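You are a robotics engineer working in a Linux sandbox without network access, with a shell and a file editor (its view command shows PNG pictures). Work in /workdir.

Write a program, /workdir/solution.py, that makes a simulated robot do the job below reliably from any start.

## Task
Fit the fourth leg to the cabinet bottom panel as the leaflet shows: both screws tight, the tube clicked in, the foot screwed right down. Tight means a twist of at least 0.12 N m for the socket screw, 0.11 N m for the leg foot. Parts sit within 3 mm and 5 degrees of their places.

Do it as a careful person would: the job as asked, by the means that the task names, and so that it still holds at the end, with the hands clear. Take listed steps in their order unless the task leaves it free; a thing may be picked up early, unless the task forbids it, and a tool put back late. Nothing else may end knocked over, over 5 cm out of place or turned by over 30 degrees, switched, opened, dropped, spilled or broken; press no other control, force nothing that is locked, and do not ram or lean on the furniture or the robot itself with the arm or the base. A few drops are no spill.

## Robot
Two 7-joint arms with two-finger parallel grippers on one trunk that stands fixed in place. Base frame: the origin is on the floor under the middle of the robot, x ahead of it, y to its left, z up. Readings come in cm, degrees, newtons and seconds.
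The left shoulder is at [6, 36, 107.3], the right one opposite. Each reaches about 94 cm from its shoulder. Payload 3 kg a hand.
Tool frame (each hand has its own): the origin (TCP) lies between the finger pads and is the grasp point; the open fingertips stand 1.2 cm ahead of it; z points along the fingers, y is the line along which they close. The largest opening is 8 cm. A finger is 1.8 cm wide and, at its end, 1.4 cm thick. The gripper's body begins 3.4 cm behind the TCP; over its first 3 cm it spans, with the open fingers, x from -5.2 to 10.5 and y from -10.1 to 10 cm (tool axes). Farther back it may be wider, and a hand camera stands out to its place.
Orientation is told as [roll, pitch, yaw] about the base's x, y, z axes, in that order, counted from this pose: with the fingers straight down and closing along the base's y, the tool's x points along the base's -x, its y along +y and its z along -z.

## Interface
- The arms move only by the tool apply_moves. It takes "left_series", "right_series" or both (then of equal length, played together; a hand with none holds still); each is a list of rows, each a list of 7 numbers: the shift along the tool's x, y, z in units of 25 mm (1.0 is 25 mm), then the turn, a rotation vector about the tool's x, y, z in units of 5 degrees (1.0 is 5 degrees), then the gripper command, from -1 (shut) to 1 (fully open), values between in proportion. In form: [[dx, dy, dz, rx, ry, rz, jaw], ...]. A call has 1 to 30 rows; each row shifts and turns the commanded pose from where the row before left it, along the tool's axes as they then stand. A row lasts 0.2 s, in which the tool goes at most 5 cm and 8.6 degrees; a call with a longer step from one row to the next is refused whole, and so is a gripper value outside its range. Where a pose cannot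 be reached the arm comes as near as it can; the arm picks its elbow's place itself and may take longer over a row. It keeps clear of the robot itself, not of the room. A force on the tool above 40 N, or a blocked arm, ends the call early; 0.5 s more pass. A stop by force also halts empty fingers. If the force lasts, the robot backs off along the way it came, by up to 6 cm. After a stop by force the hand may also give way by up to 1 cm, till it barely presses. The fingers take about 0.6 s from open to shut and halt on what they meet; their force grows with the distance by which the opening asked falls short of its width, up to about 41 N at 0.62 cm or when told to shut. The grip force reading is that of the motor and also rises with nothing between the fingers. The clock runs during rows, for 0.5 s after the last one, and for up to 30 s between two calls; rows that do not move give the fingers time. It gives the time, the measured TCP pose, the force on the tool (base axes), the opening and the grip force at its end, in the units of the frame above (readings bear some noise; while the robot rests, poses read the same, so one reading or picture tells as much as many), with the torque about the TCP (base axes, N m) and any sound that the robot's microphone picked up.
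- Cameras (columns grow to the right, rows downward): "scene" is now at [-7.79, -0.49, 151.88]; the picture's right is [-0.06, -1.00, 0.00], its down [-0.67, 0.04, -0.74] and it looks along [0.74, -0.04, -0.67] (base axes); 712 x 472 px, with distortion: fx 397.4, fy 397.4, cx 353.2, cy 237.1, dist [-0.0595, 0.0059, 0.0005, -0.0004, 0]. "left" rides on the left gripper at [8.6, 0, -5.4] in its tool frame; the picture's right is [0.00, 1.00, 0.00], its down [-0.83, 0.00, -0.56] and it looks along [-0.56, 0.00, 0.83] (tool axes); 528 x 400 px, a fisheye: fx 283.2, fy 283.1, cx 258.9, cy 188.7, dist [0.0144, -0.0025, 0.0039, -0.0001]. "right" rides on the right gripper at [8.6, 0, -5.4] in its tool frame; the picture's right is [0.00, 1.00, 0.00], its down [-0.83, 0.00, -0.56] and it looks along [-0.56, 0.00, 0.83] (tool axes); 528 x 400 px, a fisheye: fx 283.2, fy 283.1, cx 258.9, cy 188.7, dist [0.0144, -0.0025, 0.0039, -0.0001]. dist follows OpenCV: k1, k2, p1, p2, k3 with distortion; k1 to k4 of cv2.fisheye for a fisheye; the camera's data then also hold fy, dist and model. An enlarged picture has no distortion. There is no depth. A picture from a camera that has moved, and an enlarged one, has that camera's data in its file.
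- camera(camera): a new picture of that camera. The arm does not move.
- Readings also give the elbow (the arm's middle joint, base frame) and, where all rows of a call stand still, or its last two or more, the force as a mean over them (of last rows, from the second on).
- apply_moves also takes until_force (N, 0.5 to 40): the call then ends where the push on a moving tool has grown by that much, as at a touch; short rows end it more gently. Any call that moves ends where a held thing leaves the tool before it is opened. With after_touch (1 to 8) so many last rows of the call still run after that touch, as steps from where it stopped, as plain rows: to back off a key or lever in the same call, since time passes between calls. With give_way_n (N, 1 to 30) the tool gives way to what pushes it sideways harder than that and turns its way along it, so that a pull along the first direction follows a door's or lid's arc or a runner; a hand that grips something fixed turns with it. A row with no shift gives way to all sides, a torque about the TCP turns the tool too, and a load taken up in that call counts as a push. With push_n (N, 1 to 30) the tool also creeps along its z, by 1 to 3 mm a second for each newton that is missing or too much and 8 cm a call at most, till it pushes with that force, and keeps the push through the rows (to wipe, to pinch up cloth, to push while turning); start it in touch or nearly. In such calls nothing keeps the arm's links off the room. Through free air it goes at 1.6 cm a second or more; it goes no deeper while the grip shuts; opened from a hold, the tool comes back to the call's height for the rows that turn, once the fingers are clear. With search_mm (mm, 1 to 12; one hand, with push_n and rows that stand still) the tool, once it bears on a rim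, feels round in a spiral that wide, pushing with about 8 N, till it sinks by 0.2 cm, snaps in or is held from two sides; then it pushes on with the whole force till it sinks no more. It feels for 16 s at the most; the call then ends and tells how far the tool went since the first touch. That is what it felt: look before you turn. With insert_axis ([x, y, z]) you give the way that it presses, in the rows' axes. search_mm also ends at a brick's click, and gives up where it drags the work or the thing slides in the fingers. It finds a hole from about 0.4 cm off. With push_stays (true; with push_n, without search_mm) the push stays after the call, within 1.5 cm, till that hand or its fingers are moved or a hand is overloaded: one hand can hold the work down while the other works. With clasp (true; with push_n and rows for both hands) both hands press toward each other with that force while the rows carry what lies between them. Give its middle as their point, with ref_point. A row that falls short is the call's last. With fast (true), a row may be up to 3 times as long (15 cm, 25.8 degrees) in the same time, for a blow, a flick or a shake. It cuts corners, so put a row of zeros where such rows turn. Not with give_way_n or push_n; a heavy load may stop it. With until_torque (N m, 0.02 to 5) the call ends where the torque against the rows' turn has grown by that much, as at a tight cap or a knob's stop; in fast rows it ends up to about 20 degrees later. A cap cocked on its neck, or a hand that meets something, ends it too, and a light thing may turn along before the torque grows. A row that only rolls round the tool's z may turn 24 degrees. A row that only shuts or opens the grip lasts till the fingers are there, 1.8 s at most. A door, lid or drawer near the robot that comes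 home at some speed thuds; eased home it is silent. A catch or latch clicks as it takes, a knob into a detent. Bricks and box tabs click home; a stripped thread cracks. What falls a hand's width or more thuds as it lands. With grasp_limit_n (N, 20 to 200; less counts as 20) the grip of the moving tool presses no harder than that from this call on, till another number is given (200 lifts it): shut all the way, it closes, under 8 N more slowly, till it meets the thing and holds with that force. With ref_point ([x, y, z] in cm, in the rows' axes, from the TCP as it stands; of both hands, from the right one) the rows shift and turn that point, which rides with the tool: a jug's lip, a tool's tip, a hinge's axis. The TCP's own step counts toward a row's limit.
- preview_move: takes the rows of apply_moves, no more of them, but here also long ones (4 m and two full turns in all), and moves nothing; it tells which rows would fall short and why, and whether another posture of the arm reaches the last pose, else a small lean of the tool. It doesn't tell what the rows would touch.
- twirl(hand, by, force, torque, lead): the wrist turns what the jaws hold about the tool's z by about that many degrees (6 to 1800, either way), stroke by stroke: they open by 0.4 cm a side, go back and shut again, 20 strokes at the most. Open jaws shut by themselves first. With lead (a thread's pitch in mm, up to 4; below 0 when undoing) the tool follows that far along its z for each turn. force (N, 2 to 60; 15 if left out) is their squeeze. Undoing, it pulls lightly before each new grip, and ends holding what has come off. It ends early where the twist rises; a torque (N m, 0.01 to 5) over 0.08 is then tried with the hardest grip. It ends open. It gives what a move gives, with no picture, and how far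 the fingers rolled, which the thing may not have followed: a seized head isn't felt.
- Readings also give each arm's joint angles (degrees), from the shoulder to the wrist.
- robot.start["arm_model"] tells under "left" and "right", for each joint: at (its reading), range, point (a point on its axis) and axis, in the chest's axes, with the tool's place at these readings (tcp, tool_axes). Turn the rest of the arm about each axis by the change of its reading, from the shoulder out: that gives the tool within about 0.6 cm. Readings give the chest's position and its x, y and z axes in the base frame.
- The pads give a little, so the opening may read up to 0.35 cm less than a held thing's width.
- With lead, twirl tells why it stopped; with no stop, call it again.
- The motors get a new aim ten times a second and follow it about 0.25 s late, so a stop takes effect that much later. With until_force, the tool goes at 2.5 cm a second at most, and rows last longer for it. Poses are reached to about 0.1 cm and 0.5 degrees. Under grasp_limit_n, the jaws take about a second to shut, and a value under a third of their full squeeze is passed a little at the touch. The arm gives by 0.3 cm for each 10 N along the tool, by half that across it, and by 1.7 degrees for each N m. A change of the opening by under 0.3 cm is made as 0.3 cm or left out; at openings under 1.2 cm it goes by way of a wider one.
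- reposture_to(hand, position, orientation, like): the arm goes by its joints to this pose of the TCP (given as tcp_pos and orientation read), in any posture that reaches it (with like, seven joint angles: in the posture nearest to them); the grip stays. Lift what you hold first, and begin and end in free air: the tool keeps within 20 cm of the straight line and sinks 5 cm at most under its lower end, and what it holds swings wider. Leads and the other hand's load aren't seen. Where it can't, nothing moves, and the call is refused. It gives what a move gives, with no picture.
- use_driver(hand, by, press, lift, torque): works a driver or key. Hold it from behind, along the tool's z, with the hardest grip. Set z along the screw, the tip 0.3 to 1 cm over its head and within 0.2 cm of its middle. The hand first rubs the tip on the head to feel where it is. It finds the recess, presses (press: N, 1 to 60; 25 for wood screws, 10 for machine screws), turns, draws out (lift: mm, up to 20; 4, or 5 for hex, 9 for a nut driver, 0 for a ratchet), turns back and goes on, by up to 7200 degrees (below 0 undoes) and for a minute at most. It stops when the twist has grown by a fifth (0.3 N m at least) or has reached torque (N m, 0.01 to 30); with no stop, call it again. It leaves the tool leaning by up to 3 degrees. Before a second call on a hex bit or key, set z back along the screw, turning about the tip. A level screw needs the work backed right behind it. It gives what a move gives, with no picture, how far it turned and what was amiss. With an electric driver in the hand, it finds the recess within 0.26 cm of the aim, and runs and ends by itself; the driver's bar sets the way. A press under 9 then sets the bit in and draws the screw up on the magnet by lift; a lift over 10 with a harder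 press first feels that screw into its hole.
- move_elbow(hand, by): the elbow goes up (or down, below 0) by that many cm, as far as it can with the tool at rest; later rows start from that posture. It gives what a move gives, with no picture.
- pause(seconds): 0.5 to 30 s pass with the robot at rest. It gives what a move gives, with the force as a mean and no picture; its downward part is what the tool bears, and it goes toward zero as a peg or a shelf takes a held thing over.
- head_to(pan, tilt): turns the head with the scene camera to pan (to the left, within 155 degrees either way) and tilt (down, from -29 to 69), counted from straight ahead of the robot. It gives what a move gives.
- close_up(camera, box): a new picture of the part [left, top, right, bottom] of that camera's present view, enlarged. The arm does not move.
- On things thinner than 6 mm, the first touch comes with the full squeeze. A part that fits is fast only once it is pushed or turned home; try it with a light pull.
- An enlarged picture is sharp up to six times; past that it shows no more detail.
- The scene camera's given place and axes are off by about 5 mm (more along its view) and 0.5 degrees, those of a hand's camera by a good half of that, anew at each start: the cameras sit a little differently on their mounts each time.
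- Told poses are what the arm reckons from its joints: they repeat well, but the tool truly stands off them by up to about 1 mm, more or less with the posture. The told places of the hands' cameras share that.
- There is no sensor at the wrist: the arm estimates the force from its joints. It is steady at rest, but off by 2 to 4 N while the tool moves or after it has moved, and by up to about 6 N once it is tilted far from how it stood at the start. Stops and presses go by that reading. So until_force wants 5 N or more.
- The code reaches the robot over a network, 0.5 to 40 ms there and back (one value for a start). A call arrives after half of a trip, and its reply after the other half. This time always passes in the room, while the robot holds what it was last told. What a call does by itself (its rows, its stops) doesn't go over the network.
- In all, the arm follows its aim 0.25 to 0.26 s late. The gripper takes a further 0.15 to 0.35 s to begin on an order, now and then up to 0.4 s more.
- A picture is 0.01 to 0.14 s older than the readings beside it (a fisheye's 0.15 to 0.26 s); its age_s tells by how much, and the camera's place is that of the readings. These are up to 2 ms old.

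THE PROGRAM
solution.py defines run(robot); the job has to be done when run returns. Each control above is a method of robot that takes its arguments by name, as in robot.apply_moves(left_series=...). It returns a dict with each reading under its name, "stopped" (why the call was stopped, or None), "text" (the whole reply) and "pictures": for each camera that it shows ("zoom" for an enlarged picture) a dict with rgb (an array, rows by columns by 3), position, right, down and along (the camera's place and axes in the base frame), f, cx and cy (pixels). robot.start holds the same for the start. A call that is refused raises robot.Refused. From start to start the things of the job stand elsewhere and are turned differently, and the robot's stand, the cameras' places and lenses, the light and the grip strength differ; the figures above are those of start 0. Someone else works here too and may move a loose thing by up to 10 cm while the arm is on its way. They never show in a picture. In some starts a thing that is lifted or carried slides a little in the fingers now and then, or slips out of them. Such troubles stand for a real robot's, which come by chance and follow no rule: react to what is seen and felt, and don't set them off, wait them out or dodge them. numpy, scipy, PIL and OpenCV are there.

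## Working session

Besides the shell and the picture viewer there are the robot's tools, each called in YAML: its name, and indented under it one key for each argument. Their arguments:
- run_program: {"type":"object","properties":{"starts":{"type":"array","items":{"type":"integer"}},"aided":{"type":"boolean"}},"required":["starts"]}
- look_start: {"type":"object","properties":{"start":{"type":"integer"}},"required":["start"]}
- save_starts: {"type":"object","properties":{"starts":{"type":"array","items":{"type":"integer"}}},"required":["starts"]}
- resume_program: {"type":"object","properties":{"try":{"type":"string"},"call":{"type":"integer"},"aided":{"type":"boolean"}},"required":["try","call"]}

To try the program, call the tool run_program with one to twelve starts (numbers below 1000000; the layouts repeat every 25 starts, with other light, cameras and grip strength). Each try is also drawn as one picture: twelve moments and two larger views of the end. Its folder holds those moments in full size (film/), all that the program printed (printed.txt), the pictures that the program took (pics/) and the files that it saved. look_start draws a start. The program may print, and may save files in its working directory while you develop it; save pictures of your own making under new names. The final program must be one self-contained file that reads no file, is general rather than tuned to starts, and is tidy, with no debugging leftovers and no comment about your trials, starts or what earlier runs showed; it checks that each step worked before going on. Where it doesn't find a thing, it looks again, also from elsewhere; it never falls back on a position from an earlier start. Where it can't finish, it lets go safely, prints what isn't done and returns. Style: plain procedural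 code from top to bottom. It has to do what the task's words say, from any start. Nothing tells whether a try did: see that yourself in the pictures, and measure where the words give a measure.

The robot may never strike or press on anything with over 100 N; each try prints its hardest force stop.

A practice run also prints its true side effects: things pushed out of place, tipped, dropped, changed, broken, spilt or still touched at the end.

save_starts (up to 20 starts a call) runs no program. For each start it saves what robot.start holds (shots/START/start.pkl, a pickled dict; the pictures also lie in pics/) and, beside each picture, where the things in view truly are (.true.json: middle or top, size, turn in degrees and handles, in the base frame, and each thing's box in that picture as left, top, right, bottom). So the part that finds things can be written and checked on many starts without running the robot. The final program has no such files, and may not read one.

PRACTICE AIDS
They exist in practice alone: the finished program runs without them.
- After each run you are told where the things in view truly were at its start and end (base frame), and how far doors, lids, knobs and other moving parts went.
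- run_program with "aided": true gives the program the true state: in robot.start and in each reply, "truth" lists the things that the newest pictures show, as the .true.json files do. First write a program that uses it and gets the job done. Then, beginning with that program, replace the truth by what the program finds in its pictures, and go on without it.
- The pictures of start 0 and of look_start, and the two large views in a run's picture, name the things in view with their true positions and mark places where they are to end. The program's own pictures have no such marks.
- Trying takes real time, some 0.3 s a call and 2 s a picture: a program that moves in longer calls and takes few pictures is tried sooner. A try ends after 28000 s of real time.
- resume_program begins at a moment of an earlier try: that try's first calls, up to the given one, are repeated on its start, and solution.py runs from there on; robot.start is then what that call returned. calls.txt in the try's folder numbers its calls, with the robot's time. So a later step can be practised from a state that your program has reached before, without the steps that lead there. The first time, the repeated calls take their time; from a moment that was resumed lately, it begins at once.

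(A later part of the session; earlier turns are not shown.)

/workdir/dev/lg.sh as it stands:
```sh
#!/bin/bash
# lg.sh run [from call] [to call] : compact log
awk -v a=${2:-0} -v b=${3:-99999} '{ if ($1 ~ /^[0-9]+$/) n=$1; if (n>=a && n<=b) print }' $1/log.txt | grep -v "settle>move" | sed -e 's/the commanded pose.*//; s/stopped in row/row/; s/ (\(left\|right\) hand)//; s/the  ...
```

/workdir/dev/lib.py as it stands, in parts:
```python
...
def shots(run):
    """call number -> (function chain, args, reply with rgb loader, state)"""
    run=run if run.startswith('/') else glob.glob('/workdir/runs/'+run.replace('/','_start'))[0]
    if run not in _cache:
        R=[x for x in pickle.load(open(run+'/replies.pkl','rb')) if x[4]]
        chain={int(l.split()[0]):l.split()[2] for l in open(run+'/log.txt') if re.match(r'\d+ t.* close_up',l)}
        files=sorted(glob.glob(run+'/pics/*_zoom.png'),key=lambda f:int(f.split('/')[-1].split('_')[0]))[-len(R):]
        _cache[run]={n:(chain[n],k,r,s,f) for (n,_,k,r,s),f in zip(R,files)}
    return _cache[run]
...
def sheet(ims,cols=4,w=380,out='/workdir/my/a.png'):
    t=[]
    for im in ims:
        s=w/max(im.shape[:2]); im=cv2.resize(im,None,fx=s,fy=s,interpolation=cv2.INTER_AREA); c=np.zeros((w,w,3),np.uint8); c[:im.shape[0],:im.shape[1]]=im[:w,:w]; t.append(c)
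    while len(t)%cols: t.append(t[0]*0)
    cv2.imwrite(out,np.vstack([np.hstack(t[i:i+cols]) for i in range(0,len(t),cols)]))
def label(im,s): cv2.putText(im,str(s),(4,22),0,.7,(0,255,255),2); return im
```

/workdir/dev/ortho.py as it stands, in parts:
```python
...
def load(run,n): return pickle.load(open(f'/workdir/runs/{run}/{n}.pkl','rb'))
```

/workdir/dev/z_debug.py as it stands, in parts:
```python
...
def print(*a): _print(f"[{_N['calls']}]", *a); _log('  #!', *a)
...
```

View /workdir/my/a.png

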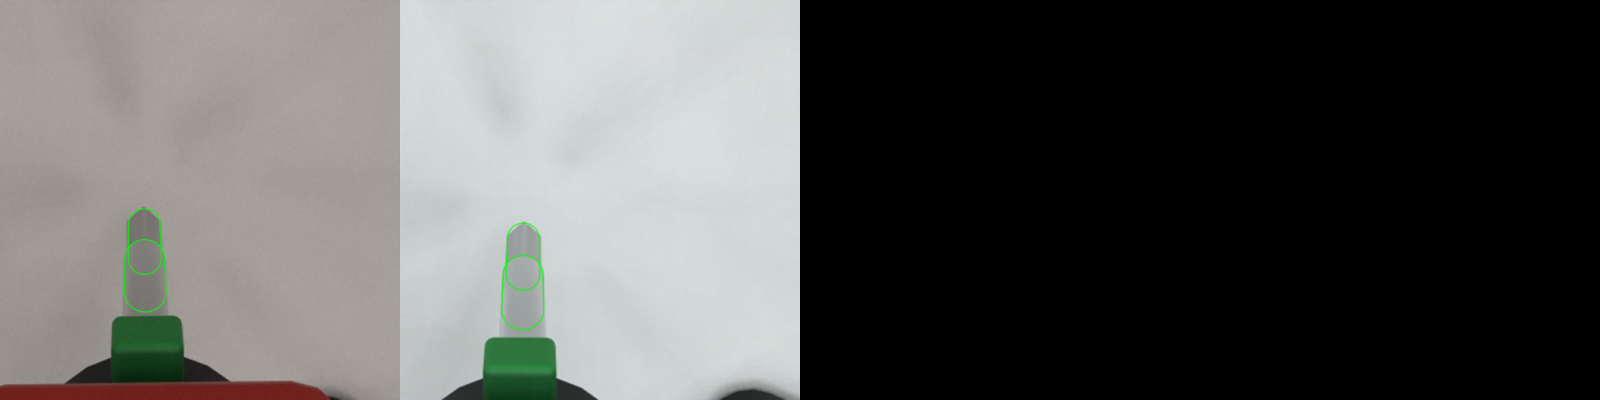

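run_program:
  starts: [100,101,103,106,107,109]
  aided: true

```text
start 100: the program ran to its end; ended at 458 s after 338 calls; force stops 0; side effects: none; picture: runs/025_start100/film.png
truly, at the start (base frame, cm): cabinet bottom panel middle [84.4, 20.8, 80.1], turned -82.0 degrees; leg socket middle [64.5, -19.5, 77.8], turned -91.0 degrees; socket screw middle [73.1, -15.9, 77.2], turned 121.0 degrees; socket screw middle [75.7, -20.2, 77.2], turned 121.0 degrees; leg tube middle [88.7, -39.9, 75.7], turned 27.0 degrees; leg foot middle [64.3, -39.0, 75.9], turned -167.0 degrees; leg parts block middle [64.4, -25.5, 75.5], turned -91.0 degrees; cross screwdriver middle [63.6, 10.7, 75.5], turned -87.0 degrees; screw block middle [74.4, -18.1, 75.5], turned -59.0 degrees; electric cross screwdriver middle [89.4, -24.0, 89.9], turned -90.0 degrees; way bar (green end pushed in: it drives in; red: o middle [88.9, -24.0, 84.8], slid to 0.5 (shut -0.5, open 0.5); electric cross screwdriver shaft middle [89.5, -24.0, 79.5], turned to 0.0 degrees (shut 0.0, open 360.0); tool block middle [89.5, -24.0, 77.5], turned -90.0 degrees
truly, at the end (base frame, cm): cabinet bottom panel middle [84.2, 21.7, 80.1], turned -82.0 degrees; leg socket middle [76.9, 8.6, 76.7], turned -82.0 degrees; socket screw middle [77.3, 5.3, 75.7], turned 156.0 degrees; socket screw middle [76.4, 11.9, 75.7], turned 157.0 degrees; leg tube middle [65.9, -1.1, 77.7], turned -1.0 degrees; leg foot middle [64.3, -39.0, 75.9], turned -167.0 degrees
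truly, parts that move: way bar (green end pushed in: it drives in; red: o slides from -5 (shut) to 5 (open) mm: 5 at the start, 5 to 5 on the way, 5 at the end; electric cross screwdriver shaft turns from 0 (shut) to 360 (open) degrees: 0 at the start, -4354.9 to 0 on the way, -4354.9 at the end
[294] Trouble: the tube did not click in
[305] Trouble: the tube is not where it was
[312] Trouble: the tube does not lie as it seemed
[316] Trouble: the tube is not where it was
[324] Trouble: the tube is not where it was
[338] Not done: click the tube in; screw the foot down

start 101: the program ran to its end; ended at 845 s after 371 calls; force stops 0; side effects: none; picture: runs/025_start101/film.png
truly, at the start (base frame, cm): cabinet bottom panel middle [80.4, 17.1, 80.1], turned -91.0 degrees; leg socket middle [66.2, -14.6, 77.8], turned -95.0 degrees; socket screw middle [78.2, -15.9, 77.2], turned 65.0 degrees; socket screw middle [76.2, -20.5, 77.2], turned 65.0 degrees; leg tube middle [90.0, -36.8, 75.7], turned 115.0 degrees; leg foot middle [75.0, -36.9, 76.0], turned -101.0 degrees; leg parts block middle [65.7, -20.5, 75.5], turned -95.0 degrees; screw block middle [77.2, -18.2, 75.5], turned -115.0 degrees; cross screwdriver middle [59.3, 25.7, 75.5], turned -85.0 degrees; electric cross screwdriver middle [89.4, -19.0, 89.9], turned -90.0 degrees; way bar (green end pushed in: it drives in; red: o middle [88.9, -19.0, 84.8], slid to 0.5 (shut -0.5, open 0.5); electric cross screwdriver shaft middle [89.5, -19.0, 79.5], turned to 0.0 degrees (shut 0.0, open 360.0); tool block middle [89.5, -19.0, 77.5], turned -90.0 degrees
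truly, at the end (base frame, cm): cabinet bottom panel middle [80.0, 17.1, 80.1], turned -92.0 degrees; leg socket middle [70.5, 5.5, 76.7], turned -91.0 degrees; socket screw middle [70.4, 2.2, 75.7], turned -25.0 degrees; socket screw middle [70.7, 8.8, 75.7], turned 147.0 degrees; leg tube middle [70.5, 5.5, 80.3], turned -65.0 degrees; leg foot middle [70.5, 5.5, 84.3], turned -118.0 degrees; cross screwdriver middle [59.3, 25.7, 75.5], turned -85.0 degrees
truly, parts that move: way bar (green end pushed in: it drives in; red: o slides from -5 (shut) to 5 (open) mm: 5 at the start, 5 to 5 on the way, 5 at the end; electric cross screwdriver shaft turns from 0 (shut) to 360 (open) degrees: 0 at the start, -4291.5 to 0 on the way, -4291.5 at the end
[341] Trouble: the foot is not screwed down: None
[348] Trouble: the foot is not screwed down: the jaws are shut, and hold nothing
[355] Trouble: the foot is not screwed down: the jaws are shut, and hold nothing
[362] Trouble: the foot is not screwed down: the jaws are shut, and hold nothing
[369] Trouble: the foot is not screwed down: the jaws are shut, and hold nothing
[371] Not done: screw the foot down

start 103: the program ran to its end; ended at 534 s after 267 calls; force stops 0; side effects: none; picture: runs/025_start103/film.png
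truly, at the start (base frame, cm): cabinet bottom panel middle [84.3, 28.1, 80.1], turned -79.0 degrees; leg socket middle [68.2, -6.1, 77.8], turned -88.0 degrees; socket screw middle [78.6, 2.3, 77.2], turned 81.0 degrees; socket screw middle [77.8, -2.6, 77.2], turned 81.0 degrees; leg tube middle [76.7, -30.9, 75.7], turned 144.0 degrees; leg foot middle [59.1, -22.8, 76.0], turned -114.0 degrees; cross screwdriver middle [61.1, 25.4, 75.5], turned -99.0 degrees; leg parts block middle [68.4, -12.1, 75.5], turned -88.0 degrees; electric cross screwdriver middle [89.4, -14.0, 89.9], turned -90.0 degrees
truly, at the end (base frame, cm): cabinet bottom panel middle [84.3, 28.2, 80.1], turned -80.0 degrees; leg socket middle [77.7, 14.7, 76.7], turned -79.0 degrees; socket screw middle [73.1, 20.0, 76.3], turned 57.0 degrees; socket screw middle [78.3, 11.5, 76.9], turned 127.0 degrees; leg tube middle [76.7, -30.9, 75.7], turned 144.0 degrees; leg foot middle [59.1, -22.8, 76.0], turned -114.0 degrees
truly, parts that move: way bar (green end pushed in: it drives in; red: o slides from -5 (shut) to 5 (open) mm: 5 at the start, 5 to 5 on the way, 5 at the end; electric cross screwdriver shaft turns from 0 (shut) to 360 (open) degrees: 0 at the start, -20756.7 to 0 on the way, -20756.7 at the end
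[183] Trouble: the first screw was not driven home: the bit has found no recess
[197] Trouble: the first screw was not driven home: it turns freely and follows no thread
[212] Trouble: the first screw was not driven home: the bit has found no recess
[226] Trouble: the first screw was not driven home: it turns freely and follows no thread
[240] Trouble: the first screw was not driven home: it turns freely and follows no thread
[267] Not done: drive the screws; click the tube in; screw the foot down

start 106: the program ran to its end; ended at 538 s after 384 calls; force stops 0; side effects: none; picture: runs/025_start106/film.png
truly, at the start (base frame, cm): cabinet bottom panel middle [82.7, 27.8, 80.1], turned -93.0 degrees; leg socket middle [67.7, -5.8, 77.8], turned -86.0 degrees; socket screw middle [78.1, 0.7, 77.2], turned 78.0 degrees; socket screw middle [77.1, -4.2, 77.2], turned 78.0 degrees; leg tube middle [81.3, -19.5, 75.7], turned -110.0 degrees; leg foot middle [60.0, -18.1, 76.0], turned -94.0 degrees; leg parts block middle [68.1, -11.8, 75.5], turned -86.0 degrees; electric cross screwdriver middle [89.4, -9.0, 89.9], turned -90.0 degrees; way bar (green end pushed in: it drives in; red: o middle [88.9, -9.0, 84.8], slid to 0.5 (shut -0.5, open 0.5); screw block middle [77.6, -1.8, 75.5], turned -102.0 degrees; electric cross screwdriver shaft middle [89.5, -9.0, 79.5], turned to 0.0 degrees (shut 0.0, open 360.0); tool block middle [89.5, -9.0, 77.5], turned -90.0 degrees; cross screwdriver middle [60.8, 42.8, 75.5], turned -101.0 degrees
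truly, at the end (base frame, cm): 
truly, parts that move: way bar (green end pushed in: it drives in; red: o slides from -5 (shut) to 5 (open) mm: 5 at the start, 5 to 5 on the way, 5 at the end; electric cross screwdriver shaft turns from 0 (shut) to 360 (open) degrees: 0 at the start, -4330.7 to 0 on the way, -4330.7 at the end
[240] Trouble: the tube slipped out of the right hand
[313] Trouble: the tube did not click in
[324] Trouble: the tube is not where it was
[371] Trouble: the tube did not click in
[382] Trouble: the tube is not where it was
[384] Not done: click the tube in; screw the foot down

start 107: the program ran to its end; ended at 147 s after 145 calls; force stops 0; side effects: none; picture: runs/025_start107/film.png
truly, at the start (base frame, cm): cabinet bottom panel middle [83.2, 34.4, 80.1], turned -94.0 degrees; leg socket middle [64.3, 2.2, 77.8], turned -75.0 degrees; socket screw middle [80.8, 6.7, 77.2], turned 66.0 degrees; socket screw middle [78.8, 2.1, 77.2], turned 66.0 degrees; leg tube middle [80.6, -8.1, 75.7], turned -63.0 degrees; leg foot middle [65.7, -18.0, 75.8], turned 180.0 degrees; cross screwdriver middle [62.2, 43.6, 75.5], turned -81.0 degrees; leg parts block middle [65.8, -3.6, 75.5], turned -75.0 degrees; electric cross screwdriver middle [89.4, -4.0, 89.9], turned -90.0 degrees; way bar (green end pushed in: it drives in; red: o middle [88.9, -4.0, 84.8], slid to 0.5 (shut -0.5, open 0.5); screw block middle [79.8, 4.4, 75.5], turned -114.0 degrees; electric cross screwdriver shaft middle [89.5, -4.0, 79.5], turned to 0.0 degrees (shut 0.0, open 360.0); tool block middle [89.5, -4.0, 77.5], turned -90.0 degrees
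truly, at the end (base frame, cm): cabinet bottom panel middle [83.2, 34.4, 80.1], turned -94.0 degrees; leg socket middle [73.4, 23.1, 76.7], turned -94.0 degrees; socket screw middle [81.0, 6.4, 77.3], turned 61.0 degrees; socket screw middle [66.0, 36.1, 75.1], turned -142.0 degrees; leg tube middle [80.6, -8.1, 75.7], turned -63.0 degrees; leg foot middle [65.7, -18.0, 75.8], turned 180.0 degrees; cross screwdriver middle [62.2, 43.6, 75.5], turned -81.0 degrees
truly, parts that move: way bar (green end pushed in: it drives in; red: o slides from -5 (shut) to 5 (open) mm: 5 at the start, 5 to 5 on the way, 5 at the end; electric cross screwdriver shaft turns from 0 (shut) to 360 (open) degrees: 0 at the start, 0 to 0 on the way, 0 at the end
[90] Trouble: the left hand cannot take the screw to its place
[98] Trouble: the left hand cannot take the screw to its place
[106] Trouble: the left hand cannot take the screw to its place
[114] Trouble: the left hand cannot take the screw to its place
[122] Trouble: the left hand cannot take the screw to its place
[145] Not done: stand the screws in their holes; drive the screws; click the tube in; screw the foot down

start 109: the program ran to its end; ended at 287 s after 227 calls; force stops 0; side effects: none; picture: runs/025_start109/film.png
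truly, at the start (base frame, cm): cabinet bottom panel middle [82.6, 17.6, 80.1], turned 82.0 degrees; leg socket middle [72.5, -11.8, 77.8], turned -100.0 degrees; socket screw middle [81.1, -7.4, 77.2], turned 87.0 degrees; socket screw middle [80.8, -12.4, 77.2], turned 87.0 degrees; leg tube middle [77.9, -22.0, 75.7], turned -53.0 degrees; leg foot middle [60.4, -17.6, 76.0], turned 50.0 degrees; leg parts block middle [71.4, -17.7, 75.5], turned -100.0 degrees; electric cross screwdriver middle [89.4, -14.0, 89.9], turned -90.0 degrees; cross screwdriver middle [60.9, 28.4, 75.5], turned -98.0 degrees; way bar (green end pushed in: it drives in; red: o middle [88.9, -14.0, 84.8], slid to 0.5 (shut -0.5, open 0.5); screw block middle [80.9, -9.9, 75.5], turned -93.0 degrees; electric cross screwdriver shaft middle [89.5, -14.0, 79.5], turned to 0.0 degrees (shut 0.0, open 360.0); tool block middle [89.5, -14.0, 77.5], turned -90.0 degrees
truly, at the end (base frame, cm): cabinet bottom panel middle [82.5, 18.3, 80.1], turned 81.0 degrees; leg socket middle [93.2, 28.9, 76.7], turned -99.0 degrees; socket screw middle [81.2, -7.5, 77.2], turned 85.0 degrees; socket screw middle [67.1, 1.3, 74.4], turned -62.0 degrees; leg tube middle [62.8, -45.9, 75.7], turned -52.0 degrees; leg foot middle [60.4, -17.6, 76.0], turned 50.0 degrees; cross screwdriver middle [61.3, 28.3, 75.5], turned -97.0 degrees
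truly, parts that move: way bar (green end pushed in: it drives in; red: o slides from -5 (shut) to 5 (open) mm: 5 at the start, 5 to 5 on the way, 5 at the end; electric cross screwdriver shaft turns from 0 (shut) to 360 (open) degrees: 0 at the start, 0 to 0 on the way, 0 at the end
[141] Trouble: the left hand cannot take the screw to its place
[149] Trouble: the left hand cannot take the screw to its place
[157] Trouble: the left hand cannot take the screw to its place
[165] Trouble: the left hand cannot take the screw to its place
[173] Trouble: the left hand cannot take the screw to its place
[227] Not done: stand the screws in their holes; drive the screws; click the tube in; screw the foot down
```

```bash
cd /workdir; for r in 100 101 103 106 107 109; do echo == $r; grep "# screw\|# load.*screw err\|tip contrast\|lower_into>move\|use_driver" runs/025_start$r/log.txt | sed 's/the commanded pose.*//; s/the force on the tool changed by as much as was asked/TOUCH/; s/  */ /g' | cut -c1-190 | head -16; done
```

```text
== 100
 # screw screw err [-0.06 0.02 0.05] tilt 0.0/0 yaw 0.5
 # load [-0.01 0.03 2.4 ] [ 0.01 -0.03 -1. ] screw err [-0.01 -0.03 0.02] tilt 2.3/2 yaw -0.1
112 t119 set_screws>lower_into>move L [74.64 13.34 78.24] [ -2 0 -82] F[-1 1 0] w0.96 j[ 29 -31 53 -49] |stopped: stopped in row 8 (left hand): TOUCH; 
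 # screw screw err [0.01 0.08 0.05] tilt 0.0/0 yaw -0.2
 # load [-0.02 -0.06 2.38] [ 0.01 0.02 -1. ] screw err [-0.01 -0.02 -0.03] tilt 1.3/1 yaw 0.2
138 t142 set_screws>lower_into>move L [75.5 6.78 78.21] [ 1 0 -82] F[-2 1 0] w0.96 j[ 28 -32 55 -45] |stopped: stopped in row 8 (left hand): TOUCH; 
 # tip contrast 0.084 [array([-0.02, 0.02, -0.09])]
 # tip contrast 0.084 [array([-0.02, 0.09, -0.09])]
201 t247 drive_screws use_driver L [74.18 13.1 96.22] [ -1 3 -151] F[-2 1 -5] w4.2 j[ 38 -31 64 -116] |stopped: the twist has grown |heard: click
 # tip contrast 0.086 [array([-0.03, 0.09, -0.04])]
214 t281 drive_screws use_driver L [75.13 6.45 96.21] [ -1 3 -151] F[-2 1 -5] w4.2 j[ 36 -31 69 -113] |stopped: the twist has grown |heard: click
 # tip contrast 0.086 [array([-0.04, 0.02, -0.11])]
285 t373 click_tube>lower_into>move L [75.06 10.03 84. ] [ -1 0 -87] F[-2 1 1] w3.21 j[ 3 -3 54 -65] |stopped: stopped in row 8 (left hand): TOUCH; 
286 t374 click_tube>lower_into>move L [75.01 10.04 86.11] [ 0 0 -87] F[-2 1 0] w3.21 j[ 3 -3 55 -65]
289 t378 click_tube>lower_into>move L [75.09 10.15 84.06] [ 0 0 -87] F[-3 1 1] w3.21 j[ 3 -3 53 -65] |stopped: stopped in row 8 (left hand): TOUCH; 
290 t378 click_tube>lower_into>move L [75.08 10.21 86.17] [ 0 0 -87] F[-2 1 0] w3.21 j[ 3 -3 55 -65]
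== 101
 # screw screw err [-0.1 0.02 0.05] tilt 0.0/0 yaw 1.6
 # load [0.02 0.08 2.37] [-0.01 -0.04 -1. ] screw err [-0.05 -0.08 -0.03] tilt 2.5/3 yaw 1.1
95 t116 set_screws>lower_into>move L [71.13 8.67 78.21] [ -2 0 -89] F[ 2 -2 1] w0.95 j[ 21 -21 49 -56] |stopped: stopped in row 8 (left hand): TOUCH; 
 # screw screw err [ 0.05 -0.02 0.05] tilt 0.0/0 yaw -0.9
 # load [-0.1 -0.02 2.55] [ 0.07 0. -1. ] screw err [ 0.1 -0.02 -0.19] tilt 3.9/0 yaw -3.0
119 t140 set_screws>lower_into>move L [70.42 2.09 78.26] [ 0 4 -91] F[0 0 0] w0.95 j[ 18 -24 52 -50] |stopped: stopped in row 8 (left hand): TOUCH; 
 # tip contrast 0.072 [array([ 0.04, 0.01, -0.13])]
 # tip contrast 0.073 [array([-0.02, -0.06, -0.16])]
182 t248 drive_screws use_driver L [70.61 8.98 96.19] [ 0 0 -150] F[ 0 -1 -4] w4.19 j[ 25 -16 60 -118] |stopped: the twist has grown |heard: click
 # tip contrast 0.075 [array([ 0.07, -0.04, -0.09])]
195 t281 drive_screws use_driver L [70.23 2.4 96.18] [ 1 1 -150] F[-1 -2 -6] w4.19 j[ 24 -18 62 -113] |stopped: the twist has grown |heard: click
 # tip contrast 0.076 [array([ 0.07, -0.03, -0.13])]
282 t404 click_tube>lower_into>move L [70.53 5.5 83.86] [ 0 2 -91] F[0 0 1] w3.21 j[ -8 6 50 -68] |stopped: stopped in row 9 (left hand): TOUCH; 
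283 t404 click_tube>lower_into>move L [70.46 5.56 86.03] [ 0 1 -92] F[0 1 1] w3.21 j[ -8 5 51 -69]
285 t408 click_tube>lower_into>move L [70.54 5.54 83.86] [ 0 1 -91] F[ 1 -2 0] w3.21 j[ -8 6 50 -68] |stopped: stopped in row 9 (left hand): TOUCH; 
286 t408 click_tube>lower_into>move L [70.55 5.68 86.01] [ 0 1 -91] F[0 0 1] w3.21 j[ -8 5 52 -68]
== 103
 # screw screw err [ 0.12 -0.15 -0.05] tilt 0.0/18 yaw -18.8
 # load [-0.03 -0.09 2.3 ] [ 0.01 0.05 -1. ] screw err [-0. -0.07 0.02] tilt 3.2/4 yaw -21.0
93 t100 set_screws>lower_into>move L [77.02 17.89 78.24] [ 3 0 -89] F[0 0 1] w0.9 j[ 28 -33 48 -58] |stopped: stopped in row 7 (left hand): TOUCH; 
 # screw screw err [ 0.18 -0.17 -0.05] tilt 0.0/18 yaw -16.4
 # load [-0.03 0.18 2.42] [ 0.02 -0.1 -0.99] screw err [-0.08 -0.08 -0.07] tilt 6.0/6 yaw -17.4
117 t124 set_screws>lower_into>move L [78.39 11.35 78.24] [ -6 1 -70] F[0 1 1] w0.92 j[ 25 -23 66 -44] |stopped: stopped in row 8 (left hand): TOUCH; 
 # tip contrast 0.084 [array([ 0.05, -0.04, -0.04])]
 # tip contrast 0.083 [array([-0.02, -0.11, 0. ])]
182 t285 drive_screws use_driver L [77.04 18.18 94.41] [ 1 0 -150] F[ 2 1 -4] w4.18 j[ 33 -24 63 -124] |stopped: the bit has found no recess
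 # tip contrast 0.087 [array([-0. , -0.03, -0.02])]
196 t318 drive_screws use_driver L [76.68 18.04 94.28] [ 1 1 -149] F[ 2 2 -4] w4.18 j[ 32 -24 61 -123] |stopped: it turns freely and follows no thread
 # tip contrast 0.083 [array([-0.03, -0.12, 0.02])]
211 t400 drive_screws use_driver L [76.97 18.07 94.37] [ 1 0 -149] F[ 1 1 -2] w4.18 j[ 30 -22 63 -124] |stopped: the bit has found no recess
 # tip contrast 0.086 [array([ 0.03, -0.03, -0.02])]
225 t436 drive_screws use_driver L [77.05 17.88 94.24] [ 0 0 -149] F[ 2 0 -6] w4.18 j[ 29 -22 64 -124] |stopped: it turns freely and follows no thread
 # tip contrast 0.084 [array([ 0.05, -0.05, 0.02])]
== 106
 # screw screw err [0.04 0.04 0.05] tilt 0.0/0 yaw 0.0
 # load [ 0.02 -0.05 2.45] [-0.01 0.03 -1. ] screw err [0.01 0.06 0.02] tilt 1.5/1 yaw -0.1
90 t112 set_screws>lower_into>move L [73.01 19.94 78.27] [ 2 0 -93] F[1 1 2] w0.97 j[ 17 -20 40 -68] |stopped: stopped in row 7 (left hand): TOUCH; 
 # screw screw err [-0.02 -0.01 0.05] tilt 0.0/0 yaw 0.4
 # load [-0.01 0.01 2.39] [ 0. 0. -1.] screw err [-0.03 0.05 0. ] tilt 0.3/0 yaw 0.1
117 t136 set_screws>lower_into>move L [72.59 13.37 78.21] [ 0 0 -93] F[0 0 3] w0.95 j[ 17 -19 44 -64] |stopped: stopped in row 8 (left hand): TOUCH; 
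 # tip contrast 0.083 [array([-0.01, 0.09, 0.06])]
 # tip contrast 0.083 [array([-0.01, 0.06, 0.03])]
181 t243 drive_screws use_driver L [72.73 19.92 96.31] [ 0 1 -152] F[ 0 2 -4] w4.2 j[ 28 -18 58 -128] |stopped: the twist has grown |heard: click
 # tip contrast 0.084 [array([0.01, 0.06, 0.01])]
194 t279 drive_screws use_driver L [72.43 13.6 96.32] [ 1 0 -152] F[-1 1 -4] w4.2 j[ 28 -18 60 -123] |stopped: the twist has grown |heard: click
 # tip contrast 0.085 [array([-0.02, 0.04, 0.02])]
300 t424 click_tube>lower_into>move L [72.78 16.67 84.16] [ 0 -1 -93] F[-2 1 1] w3.3 j[ -5 6 46 -81] |stopped: stopped in row 8 (left hand): TOUCH; 
301 t425 click_tube>lower_into>move L [72.77 16.67 86.38] [ 0 -1 -93] F[0 1 0] w3.3 j[ -5 6 48 -80]
303 t428 click_tube>lower_into>move L [72.77 16.71 84.19] [ 0 -1 -92] F[0 1 3] w3.3 j[ -5 6 46 -80] |stopped: stopped in row 7 (left hand): TOUCH; 
304 t429 click_tube>lower_into>move L [72.76 16.69 86.41] [ 0 -1 -92] F[0 0 0] w3.3 j[ -5 6 48 -80]
== 107
 # screw screw err [-0.07 0.28 -0.04] tilt 0.0/20 yaw -44.9
 # screw screw err [-0.1 0.2 -0.05] tilt 0.0/20 yaw -36.2
 # load [-0.03 -0.19 2.28] [ 0.01 0.1 -0.99] screw err [-0.01 -0.07 0.01] tilt 5.8/6 yaw -37.3
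 # load [-0.02 -0.16 2.29] [ 0. 0.1 -0.99] screw err [0.07 0.01 0.03] tilt 5.9/6 yaw -37.5
 # load [-0.01 -0.18 2.3 ] [ 0. 0.1 -0.99] screw err [0.01 0.03 0.06] tilt 6.1/6 yaw -37.5
 # load [-0.01 -0.16 2.29] [ 0. 0.1 -1. ] screw err [ 0.07 -0.01 0.03] tilt 5.6/6 yaw -37.0
 # load [-0. -0.16 2.3 ] [-0. 0.1 -1. ] screw err [ 0.08 -0.02 -0.03] tilt 5.5/6 yaw -37.5
== 109
 # screw screw err [ 0.14 -0.14 0.05] tilt 0.0/22 yaw -34.1
 # screw screw err [ 0.1 -0.09 0.05] tilt 0.0/22 yaw -36.3
 # load [-0.06 0.22 2.24] [ 0.02 -0.12 -0.99] screw err [0.04 0.01 0.1 ] tilt 6.6/7 yaw -38.0
 # load [-0.05 0.22 2.25] [ 0.02 -0.11 -0.99] screw err [0.04 0.01 0.05] tilt 6.7/7 yaw -38.2
 # load [-0.05 0.23 2.24] [ 0.01 -0.12 -0.99] screw err [0.06 0.07 0.15] tilt 6.6/7 yaw -38.4
 # load [-0.05 0.23 2.24] [ 0.02 -0.11 -0.99] screw err [0.13 0.02 0.07] tilt 6.7/7 yaw -38.1
 # load [-0.05 0.21 2.25] [ 0.02 -0.11 -0.99] screw err [0.07 0. 0.1 ] tilt 6.4/7 yaw -38.4
```

```bash
cd /workdir; W=190 dev/lg.sh runs/025_start103 72 112 | grep -v "seen \(foot\|tube\|parts\|screwd\)"; cat > dev/tr.py <<'E'
"""tr.py run name from to: truth of a thing over the calls"""
import sys,pickle,glob
run=glob.glob('/workdir/runs/'+sys.argv[1].replace('/','_start'))[0]; last=None
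for n,name,k,r,s in pickle.load(open(run+'/replies.pkl','rb')):
    if int(sys.argv[3])<=n<=int(sys.argv[4]) and 'truth' in r:
        t=[(t['centre'],t.get('yaw'),t.get('tilt')) for t in r['truth'] if any(t['name']==x for x in sys.argv[2].split(','))]
        if t!=last and t: print(n,name,t)
        last=t
E
python3 dev/tr.py 025/103 "socket screw,leg socket" 85 185
```

```text
73 t83 take_screw>take>travel L [64.05 9.44 88.52] [ 0 0 -99] F[1 1 1] w3.22 j[ 39 -30 49 -56]
75 t84 sight_screw>sight>look close_up
 # seen screw block err [-0.04 -0.02 0. ] tilt 0.0/0 yaw 0.4
 # screw screw err [ 0.12 -0.15 -0.05] tilt 0.0/18 yaw -18.8
77 t86 take_screw>take>travel L [64.21 9.72 88.62] [ 0 0 -120] F[1 0 1] w3.22 j[ 42 -32 50 -76]
79 t89 take>grip>move L [64.13 9.75 78.52] [ 0 0 -120] F[0 1 0] w3.22 j[ 35 -39 42 -71]
80 t90 take>grip>set_opening L [64.13 9.73 78.57] [ 0 0 -120] F[1 0 1] w0.92 j[ 35 -39 42 -71]
81 t91 take_screw>take>move L [64.14 9.79 82.56] [ 0 0 -120] F[1 1 1] w0.9 j[ 38 -37 45 -72]
83 t92 sight_seat>go_to_any>travel L [75.02 10.27 87. ] [ 0 0 -120] F[1 0 1] w0.9 j[ 37 -34 60 -83]
85 t93 set_screws>sight_seat>look close_up
 # outline share 0.80
 # seat [77.63 14.58 75.91] -79.58 socket err [-0.07 -0.02 0.06] tilt 0.0/0 yaw 0.4
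87 t95 show_load>go_to_any>travel L [81.66 27.33 80.29] [ 0 0 -120] F[1 0 1] w0.9 j[ 32 -34 60 -100]
89 t96 measure_load>show_load>look close_up
 # outline share 0.98
 # load [-0.03 -0.09 2.3 ] [ 0.01 0.05 -1. ] screw err [-0. -0.07 0.02] tilt 3.2/4 yaw -21.0
91 t98 lower_into>go_over>travel L [76.94 17.87 80.58] [ 3 0 -90] F[2 2 2] w0.9 j[ 29 -33 50 -58]
93 t100 set_screws>lower_into>move L [77.02 17.89 78.24] [ 3 0 -89] F[0 0 1] w0.9 j[ 28 -33 48 -58] |stopped: row 7: TOUCH; 
94 t101 set_screws>release>set_opening L [76.89 17.8 78.21] [ 3 0 -89] F[-3 1 2] w1.86 j[ 28 -33 48 -58]
95 t102 set_screws>release>move L [76.67 17.82 84.27] [ 3 0 -89] F[1 1 0] w1.92 j[ 30 -31 52 -58]
97 t105 take_screw>take>travel L [63.31 4.85 88.5 ] [ 0 0 -99] F[1 1 0] w3.2 j[ 37 -29 50 -53]
99 t106 sight_screw>sight>look close_up
 # seen screw block err [-0.04 -0.02 0. ] tilt 0.0/0 yaw 0.4
 # screw screw err [ 0.18 -0.17 -0.05] tilt 0.0/18 yaw -16.4
101 t107 take_screw>take>travel L [63.25 4.79 88.62] [ 0 0 -117] F[1 2 1] w3.2 j[ 41 -32 51 -68]
103 t111 take>grip>move L [63.18 4.83 78.6 ] [ 0 0 -117] F[0 1 1] w3.2 j[ 34 -38 43 -65]
104 t112 take>grip>set_opening L [63.18 4.86 78.6 ] [ 0 0 -116] F[0 1 0] w0.92 j[ 34 -38 43 -65]
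105 t113 take_screw>take>move L [63.2 4.9 82.61] [ 0 0 -116] F[ 1 0 -1] w0.92 j[ 37 -36 46 -66]
107 t114 sight_seat>go_to_any>travel L [75.16 10.2 86.86] [ 0 0 -120] F[ 1 -1 1] w0.92 j[ 36 -33 60 -84]
109 t115 set_screws>sight_seat>look close_up
 # outline share 0.80
 # seat [77.78 14.63 75.91] -79.80 socket err [-0.02 -0.07 0.06] tilt 0.0/0 yaw 0.2
111 t117 show_load>go_to_any>travel L [81.83 27.35 80.47] [ 0 0 -120] F[0 1 0] w0.92 j[ 32 -34 59 -100]
85 close_up [([77.7, 14.6, 76.7], -80.0, 0), ([75.0, 10.3, 85.6], 81.0, 3), ([63.1, 5.0, 77.3], 80.0, 18)]
87 apply_moves [([77.7, 14.6, 76.7], -80.0, 0), ([81.6, 27.4, 79.0], 81.0, 3), ([63.1, 5.0, 77.3], 80.0, 18)]
88 pause [([77.7, 14.6, 76.7], -80.0, 0), ([81.6, 27.4, 79.0], 81.0, 4), ([63.1, 5.0, 77.3], 80.0, 18)]
91 apply_moves [([77.7, 14.6, 76.7], -80.0, 0), ([77.0, 17.8, 79.3], 111.0, 1), ([63.1, 5.0, 77.3], 80.0, 18)]
92 apply_moves [([77.7, 14.6, 76.7], -80.0, 0), ([77.1, 17.8, 77.7], 111.0, 1), ([63.1, 5.0, 77.3], 80.0, 18)]
93 apply_moves [([77.7, 14.6, 76.7], -79.0, 0), ([77.0, 17.8, 76.9], 112.0, 0), ([63.1, 5.0, 77.3], 80.0, 18)]
94 apply_moves [([78.1, 14.6, 76.7], -79.0, 0), ([77.4, 17.8, 76.9], 112.0, 0), ([63.1, 5.0, 77.3], 80.0, 18)]
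95 apply_moves [([77.8, 14.7, 76.7], -80.0, 0), ([77.3, 17.8, 82.9], 112.0, 11), ([63.1, 5.0, 77.3], 80.0, 18)]
97 apply_moves [([77.8, 14.7, 76.7], -80.0, 0), ([73.2, 20.0, 76.3], 57.0, 80), ([63.1, 5.0, 77.3], 80.0, 18)]
104 apply_moves [([77.8, 14.7, 76.7], -80.0, 0), ([73.2, 20.0, 76.3], 57.0, 80), ([63.3, 4.9, 77.3], 81.0, 6)]
105 apply_moves [([77.8, 14.7, 76.7], -80.0, 0), ([73.2, 20.0, 76.3], 57.0, 80), ([63.3, 5.0, 81.3], 81.0, 6)]
107 apply_moves [([77.8, 14.7, 76.7], -80.0, 0), ([73.2, 20.0, 76.3], 57.0, 80), ([75.3, 10.3, 85.5], 77.0, 6)]
108 pause [([77.8, 14.7, 76.7], -80.0, 0), ([73.2, 20.0, 76.3], 57.0, 80), ([75.3, 10.3, 85.6], 77.0, 6)]
111 apply_moves [([77.8, 14.7, 76.7], -80.0, 0), ([73.2, 20.0, 76.3], 57.0, 80), ([82.0, 27.4, 79.1], 77.0, 6)]
112 pause [([77.8, 14.7, 76.7], -80.0, 0), ([73.2, 20.0, 76.3], 57.0, 80), ([81.9, 27.4, 79.1], 77.0, 6)]
114 preview_move [([77.8, 14.7, 76.7], -80.0, 0), ([73.2, 20.0, 76.3], 57.0, 80), ([81.9, 27.4, 79.0], 77.0, 6)]
115 apply_moves [([77.8, 14.7, 76.7], -80.0, 0), ([73.2, 20.0, 76.3], 57.0, 80), ([78.4, 11.5, 79.2], 127.0, 0)]
116 apply_moves [([77.8, 14.7, 76.7], -80.0, 0), ([73.2, 20.0, 76.3], 57.0, 80), ([78.4, 11.5, 77.8], 127.0, 1)]
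117 apply_moves [([77.7, 14.7, 76.7], -80.0, 0), ([73.1, 20.0, 76.3], 57.0, 80), ([78.3, 11.5, 76.9], 128.0, 0)]
118 apply_moves [([77.7, 14.7, 76.7], -80.0, 0), ([73.1, 20.0, 76.3], 57.0, 80), ([78.3, 11.5, 76.9], 127.0, 0)]
182 use_driver [([77.7, 14.7, 76.7], -79.0, 0), ([73.1, 20.0, 76.3], 57.0, 80), ([78.3, 11.5, 76.9], 127.0, 0)]
```

```bash
cd /workdir; python3 - <<'E'
exec(open('/workdir/dev/lib.py').read())
ims=[]
for run,n in (('025/103',89),('025/103',113),('025/107',90),('025/106',86)):
    S=shots(run); n=min((k for k in S if 'show_load' in S[k][0]),key=lambda k:abs(k-n))
    ims.append(label(np.clip(cv2.imread(S[n][4])*1.8,0,255).astype(np.uint8),f'{run}:{n}'))
im=cv2.imread('/workdir/runs/024_start105/pics/'+os.path.basename(shots('024/105')[145][4]))
ims.append(cv2.resize(np.clip(im[390:528,30:168]*2.5,0,255).astype(np.uint8),(528,528),interpolation=cv2.INTER_CUBIC))
im=cv2.imread('/workdir/start0/pics/000_left.png'); print(im.shape)
ims.append(np.clip(im*1.5,0,255).astype(np.uint8))
sheet(ims,3,528)
E
```

```text
(400, 528, 3)
```

View /workdir/my/a.png

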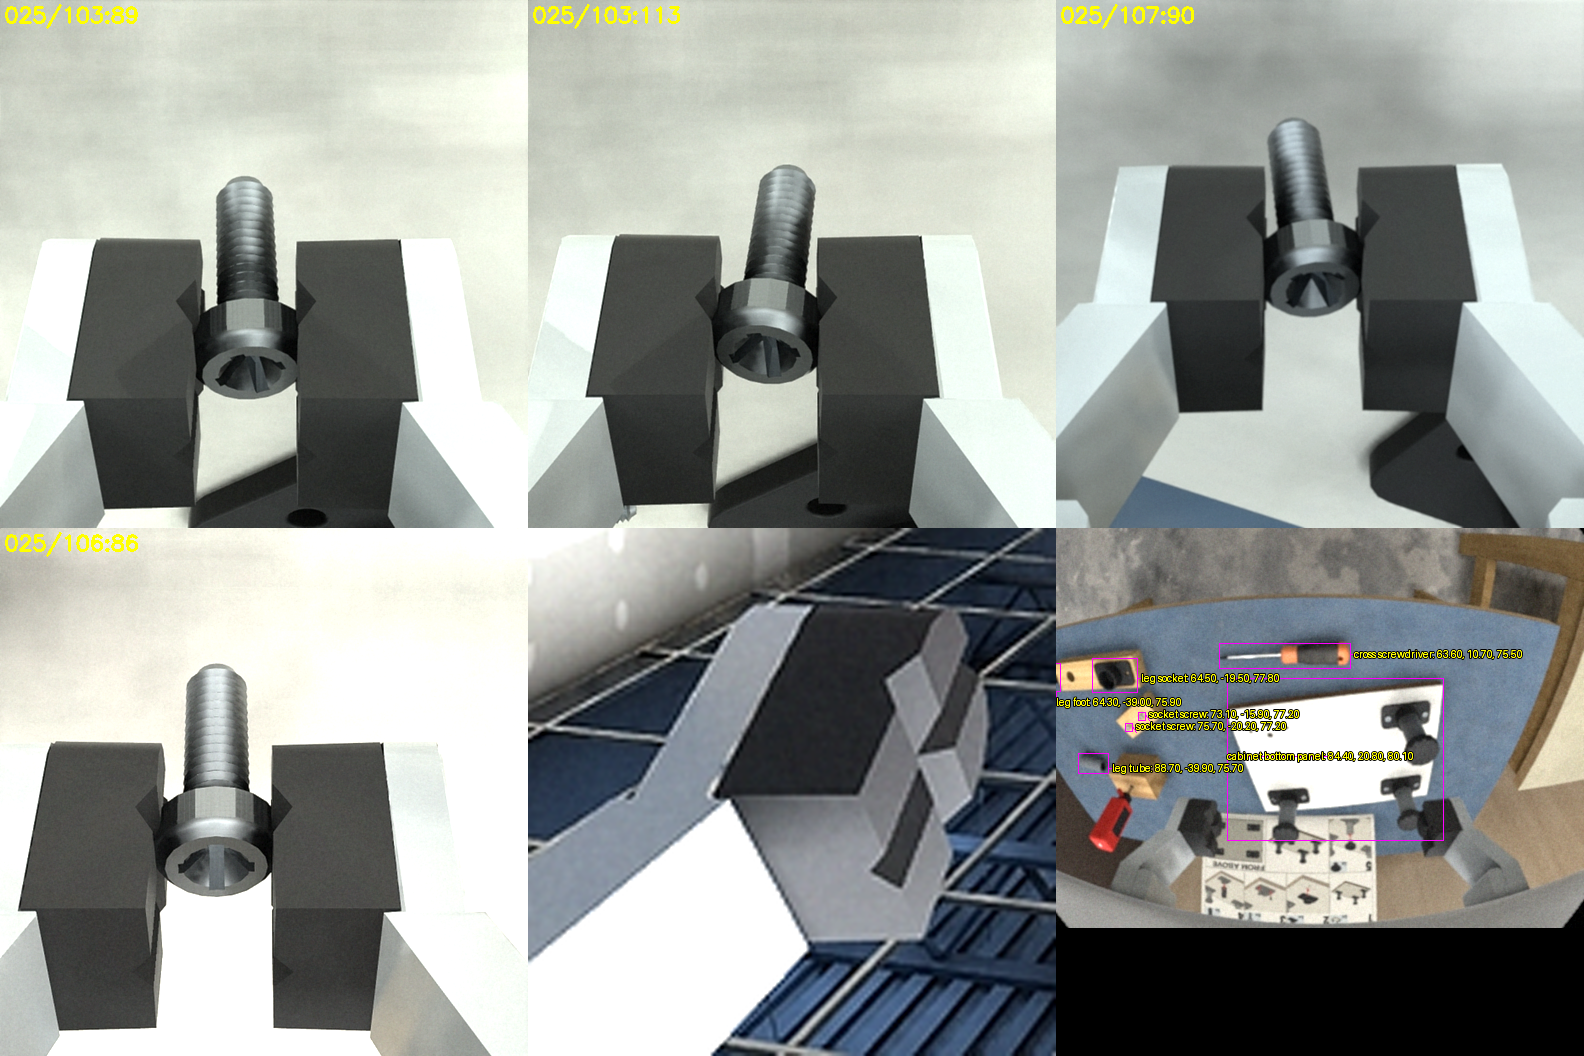

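```bash
cd /workdir; W=175 dev/lg.sh runs/025_start101 236 345 | grep -v "seen \(foot\|tube\|parts\|screw\|tool\)\|outline share" | sed 's/ j\[.*\]//'; python3 dev/tr.py 025/101 "leg foot" 325 345
```

```text
237 t350 lift>take>travel R [ 86.23 -33.42 85.8 ] [ 8 -15 -58] F[ 2 -1 1] w5.19
240 t354 take>grip>move R [ 88.69 -34.85 76.1 ] [ 8 -15 -59] F[ 0 -2 1] w5.19
241 t356 take>grip>set_opening R [ 88.72 -34.88 76.15] [ 8 -15 -59] F[ 0 -1 1] w3.22
242 t357 lift>take>move R [ 88.75 -34.9 80.11] [ 8 -14 -59] F[2 1 0] w3.2
244 t360 set_down>go_over>travel R [ 58.55 -48.84 78.43] [ 8 -15 -56] F[1 0 2] w3.18
245 t362 clear_away>set_down>move R [ 58.61 -48.82 76.4 ] [ 8 -15 -57] F[0 1 0] w3.18 |stopped: row 8: TOUCH; 
246 t363 set_down>release>set_opening R [ 58.52 -48.82 76.37] [ 8 -15 -57] F[ 0 0 -1] w5.18
247 t364 set_down>release>move R [ 56.97 -47.96 82.1 ] [ 8 -15 -56] F[ 1 -2 0] w5.18
249 t366 fetch_tube>take>travel R [ 63.47 -55.46 85.2 ] [ 0 21 -54] F[-1 -2 -1] w5.18
251 t367 take>sight>look close_up
253 t368 fetch_tube>take>travel R [ 64.33 -54.76 85.3 ] [ 0 20 -54] F[ 1 -1 -1] w5.18
256 t372 take>grip>move R [ 62.42 -51.83 75.88] [ 0 20 -54] F[ 1 -1 1] w5.18
257 t374 take>grip>set_opening R [ 62.4 -51.84 75.88] [ 0 20 -55] F[ 0 -2 2] w3.19
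258 t375 fetch_tube>take>move R [ 62.41 -51.85 79.87] [ 0 20 -55] F[ 0 0 -2] w3.19
260 t378 hand_over>go>travel R [61.9 2.21 92.16] [ 0 55 -90] F[ 1 -1 -2] w3.19
263 t382 hand_over>go>travel L [61.88 11.7 98.57] [ 0 -55 -90] F[ 4 -3 2] w6.98
265 t385 hand_over>grip>move L [62. 6.02 94.43] [ 0 -55 -90] F[ 2 -2 3] w6.98
266 t386 hand_over>grip>set_opening L [61.97 6.03 94.43] [ 0 -55 -90] F[ 1 -2 3] w3.21
267 t387 hand_over>release>set_opening R [61.98 2.34 92.1 ] [ 0 55 -90] F[ 0 2 -2] w5.19
268 t389 hand_over>release>move R [62.04 -3.41 96.14] [ 0 55 -90] F[-2 1 -1] w5.19
270 t392 park>go>travel R [ 40. -55.06 104. ] [ 0 0 -90] F[ 2 1 -1] w5.19
272 t394 sight_seat>go_to_any>travel L [70.57 0.48 87.73] [ 0 0 -90] F[ 2 0 -1] w3.21
274 t395 click_tube>sight_seat>look close_up
 # seat [70.52 5.54 75.9 ] -91.35 socket err [ 0.02 -0.06 0.05] tilt 0.0/0 yaw -0.4
276 t397 show_load>go_to_any>travel L [79.52 18.98 83.76] [ 0 0 -90] F[1 0 0] w3.21
278 t398 measure_load>show_load>look close_up
 # load [-0.06 -0.01 1.86] [ 0.02 0. -1. ] tube err [ 0. -0.14 0.04] tilt 1.6/1 yaw -45.2
280 t400 lower_into>go_over>travel L [70.58 5.5 85.93] [ 0 2 -91] F[ 1 0 -2] w3.21
282 t404 click_tube>lower_into>move L [70.53 5.5 83.86] [ 0 2 -91] F[0 0 1] w3.21 |stopped: row 9: TOUCH; 
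283 t404 click_tube>lower_into>move L [70.46 5.56 86.03] [ 0 1 -92] F[0 1 1] w3.21
285 t408 click_tube>lower_into>move L [70.54 5.54 83.86] [ 0 1 -91] F[ 1 -2 0] w3.21 |stopped: row 9: TOUCH; 
286 t408 click_tube>lower_into>move L [70.55 5.68 86.01] [ 0 1 -91] F[0 0 1] w3.21
288 t413 click_tube>lower_into>move L [70.59 5.46 82.19] [ 0 1 -92] F[-2 0 7] w3.21
289 t417 click_tube L [70.54 5.49 82.08] [ 0 1 -92] F[-1 0 4] w3.21 |stopped: row 15: TOUCH; 
290 t418 click_tube>release>set_opening L [70.57 5.52 81.99] [ 0 1 -92] F[ 1 -1 1] w5.21
291 t419 click_tube>release>move L [70.52 5.41 87.97] [ 0 1 -92] F[ 1 0 -1] w5.21
#STEP screw the foot down call 291
293 t425 park>go>travel L [ 40.06 54.85 104.17] [ 0 0 -92] F[ 0 -2 0] w5.21
295 t429 lift>take>travel R [ 74.24 -36.63 87.84] [ 0 0 -38] F[ 0 -1 0] w7.39
297 t430 take>sight>look close_up
299 t431 lift>take>travel R [ 74.99 -36.76 87.94] [ 0 0 -41] F[ 1 -2 -1] w7.39
301 t435 take>grip>move R [ 75.04 -36.84 77.86] [ 0 0 -41] F[ 2 -2 1] w7.39
302 t436 take>grip>set_opening R [ 75.04 -36.84 77.87] [ 0 0 -41] F[ 2 -2 1] w5.07
303 t438 lift>take>move R [ 75.01 -36.82 81.89] [ 0 0 -41] F[ 0 0 -1] w5.07
305 t441 set_down>go_over>travel R [59.97 -4.71 79.92] [ 0 0 -38] F[1 0 1] w5.06
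306 t443 carry>set_down>move R [59.96 -4.7 78.04] [ 0 0 -38] F[1 1 2] w5.06 |stopped: row 7: TOUCH; 
307 t444 set_down>release>set_opening R [59.95 -4.7 78.03] [ 0 0 -38] F[1 0 1] w7.36
308 t445 set_down>release>move R [60.03 -4.73 84. ] [ 0 0 -38] F[3 0 0] w7.36
310 t448 park>go>travel R [ 40.08 -54.94 104.15] [ 0 0 -38] F[1 1 1] w7.36
312 t452 fetch>take>travel L [59.93 -4.76 87.87] [ 0 0 -98] F[0 0 1] w7.41
314 t453 take>sight>look close_up
316 t454 fetch>take>travel L [59.95 -4.57 87.88] [ 0 0 -91] F[0 0 0] w7.41
318 t458 take>grip>move L [59.89 -4.63 77.92] [ 0 0 -91] F[ 2 -2 0] w7.41
319 t460 take>grip>set_opening L [59.88 -4.59 77.93] [ 0 0 -91] F[ 1 -2 -1] w5.06
320 t461 fetch>take>move L [59.88 -4.55 81.93] [ 0 0 -91] F[-1 -1 -1] w5.06
322 t463 sight_seat>go_to_any>travel L [70.54 0.48 90.71] [ 0 0 -90] F[ 0 -2 0] w5.06
324 t464 screw_foot>sight_seat>look close_up
 # seat [70.53 5.52 75.9 ] -91.32 socket err [-0.07 -0.08 0.05] tilt 0.0/0 yaw -0.3
326 t466 show_load>go_to_any>travel L [79.57 19.41 81.79] [ 0 0 -90] F[ 1 -1 0] w5.04
328 t467 measure_load>show_load>look close_up
 # load [-0.07 -0.02 4.36] [ 0.03 -0. -1. ] foot err [ 0.02 0.07 -0.03] tilt 2.1/1 yaw -81.5
330 t469 lower_into>go_over>travel L [70.49 5.46 90.03] [ 0 2 -91] F[ 0 -1 -1] w5.04
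332 t472 screw_foot>lower_into>move L [70.58 5.51 87.64] [ 0 2 -90] F[0 1 0] w5.04 |stopped: row 8: TOUCH; 
333 t473 screw_foot>set_opening L [70.58 5.51 87.65] [ 0 2 -90] F[1 0 0] w6.24
335 t540 screw_foot twirl L [70.58 5.47 86.46] [ 0 0 129] F[1 0 1] w6.49 |fingers rolled: 1040.0
336 t585 screw_foot twirl L [70.49 5.43 86.29] [ 1 0 -34] F[ 1 -1 0] w5.1 |stopped: it has come off its thread and is still held |heard: pop |fingers rolled: 39
337 t649 screw_foot twirl L [70.46 5.55 86.32] [ 0 0 125] F[ 0 -2 1] w6.48 |fingers rolled: 1100.0
338 t713 screw_foot twirl L [70.47 5.5 86.31] [ -1 0 125] F[ 0 -2 0] w6.48 |fingers rolled: 900.0
339 t776 screw_foot twirl L [70.45 5.53 86.33] [ 0 1 124] F[ 0 -1 -1] w6.48 |fingers rolled: 900.0
340 t778 screw_foot>set_opening L [70.45 5.53 86.33] [ 0 1 124] F[ 0 -1 -1] w7.38
341 t779 screw_foot>move L [70.42 5.5 92.36] [ 0 1 124] F[ 1 0 -1] w7.38
 #! Trouble: the foot is not screwed down: None
342 t784 screw_foot twirl L [70.4 5.48 92.32] [ 0 0 124] F[ 0 -2 -1] w0.0 |stopped: the jaws are shut, and hold nothing
343 t786 screw_foot twirl L [70.4 5.48 92.32] [ 0 0 124] F[ 0 -2 -1] w0.0 |stopped: the jaws are shut, and hold nothing
344 t788 screw_foot twirl L [70.4 5.48 92.32] [ 0 0 124] F[ 0 -2 -1] w0.0 |stopped: the jaws are shut, and hold nothing
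345 t790 screw_foot twirl L [70.4 5.48 92.32] [ 0 0 124] F[ 0 -2 -1] w0.0 |stopped: the jaws are shut, and hold nothing
325 preview_move [([70.6, 0.5, 88.8], -99.0, 0)]
326 apply_moves [([79.6, 19.4, 79.5], -99.0, 1)]
327 pause [([79.5, 19.3, 79.5], -99.0, 1)]
330 apply_moves [([70.5, 5.5, 87.7], -100.0, 1)]
331 apply_moves [([70.5, 5.5, 86.3], -99.0, 2)]
332 apply_moves [([70.6, 5.5, 85.4], -99.0, 0)]
335 twirl [([70.5, 5.5, 84.5], -59.0, 0)]
336 twirl [([70.5, 5.5, 84.3], -100.0, 1)]
337 twirl [([70.5, 5.5, 84.3], -118.0, 0)]
338 twirl [([70.5, 5.5, 84.3], 62.0, 0)]
339 twirl [([70.5, 5.5, 84.3], -118.0, 0)]
```

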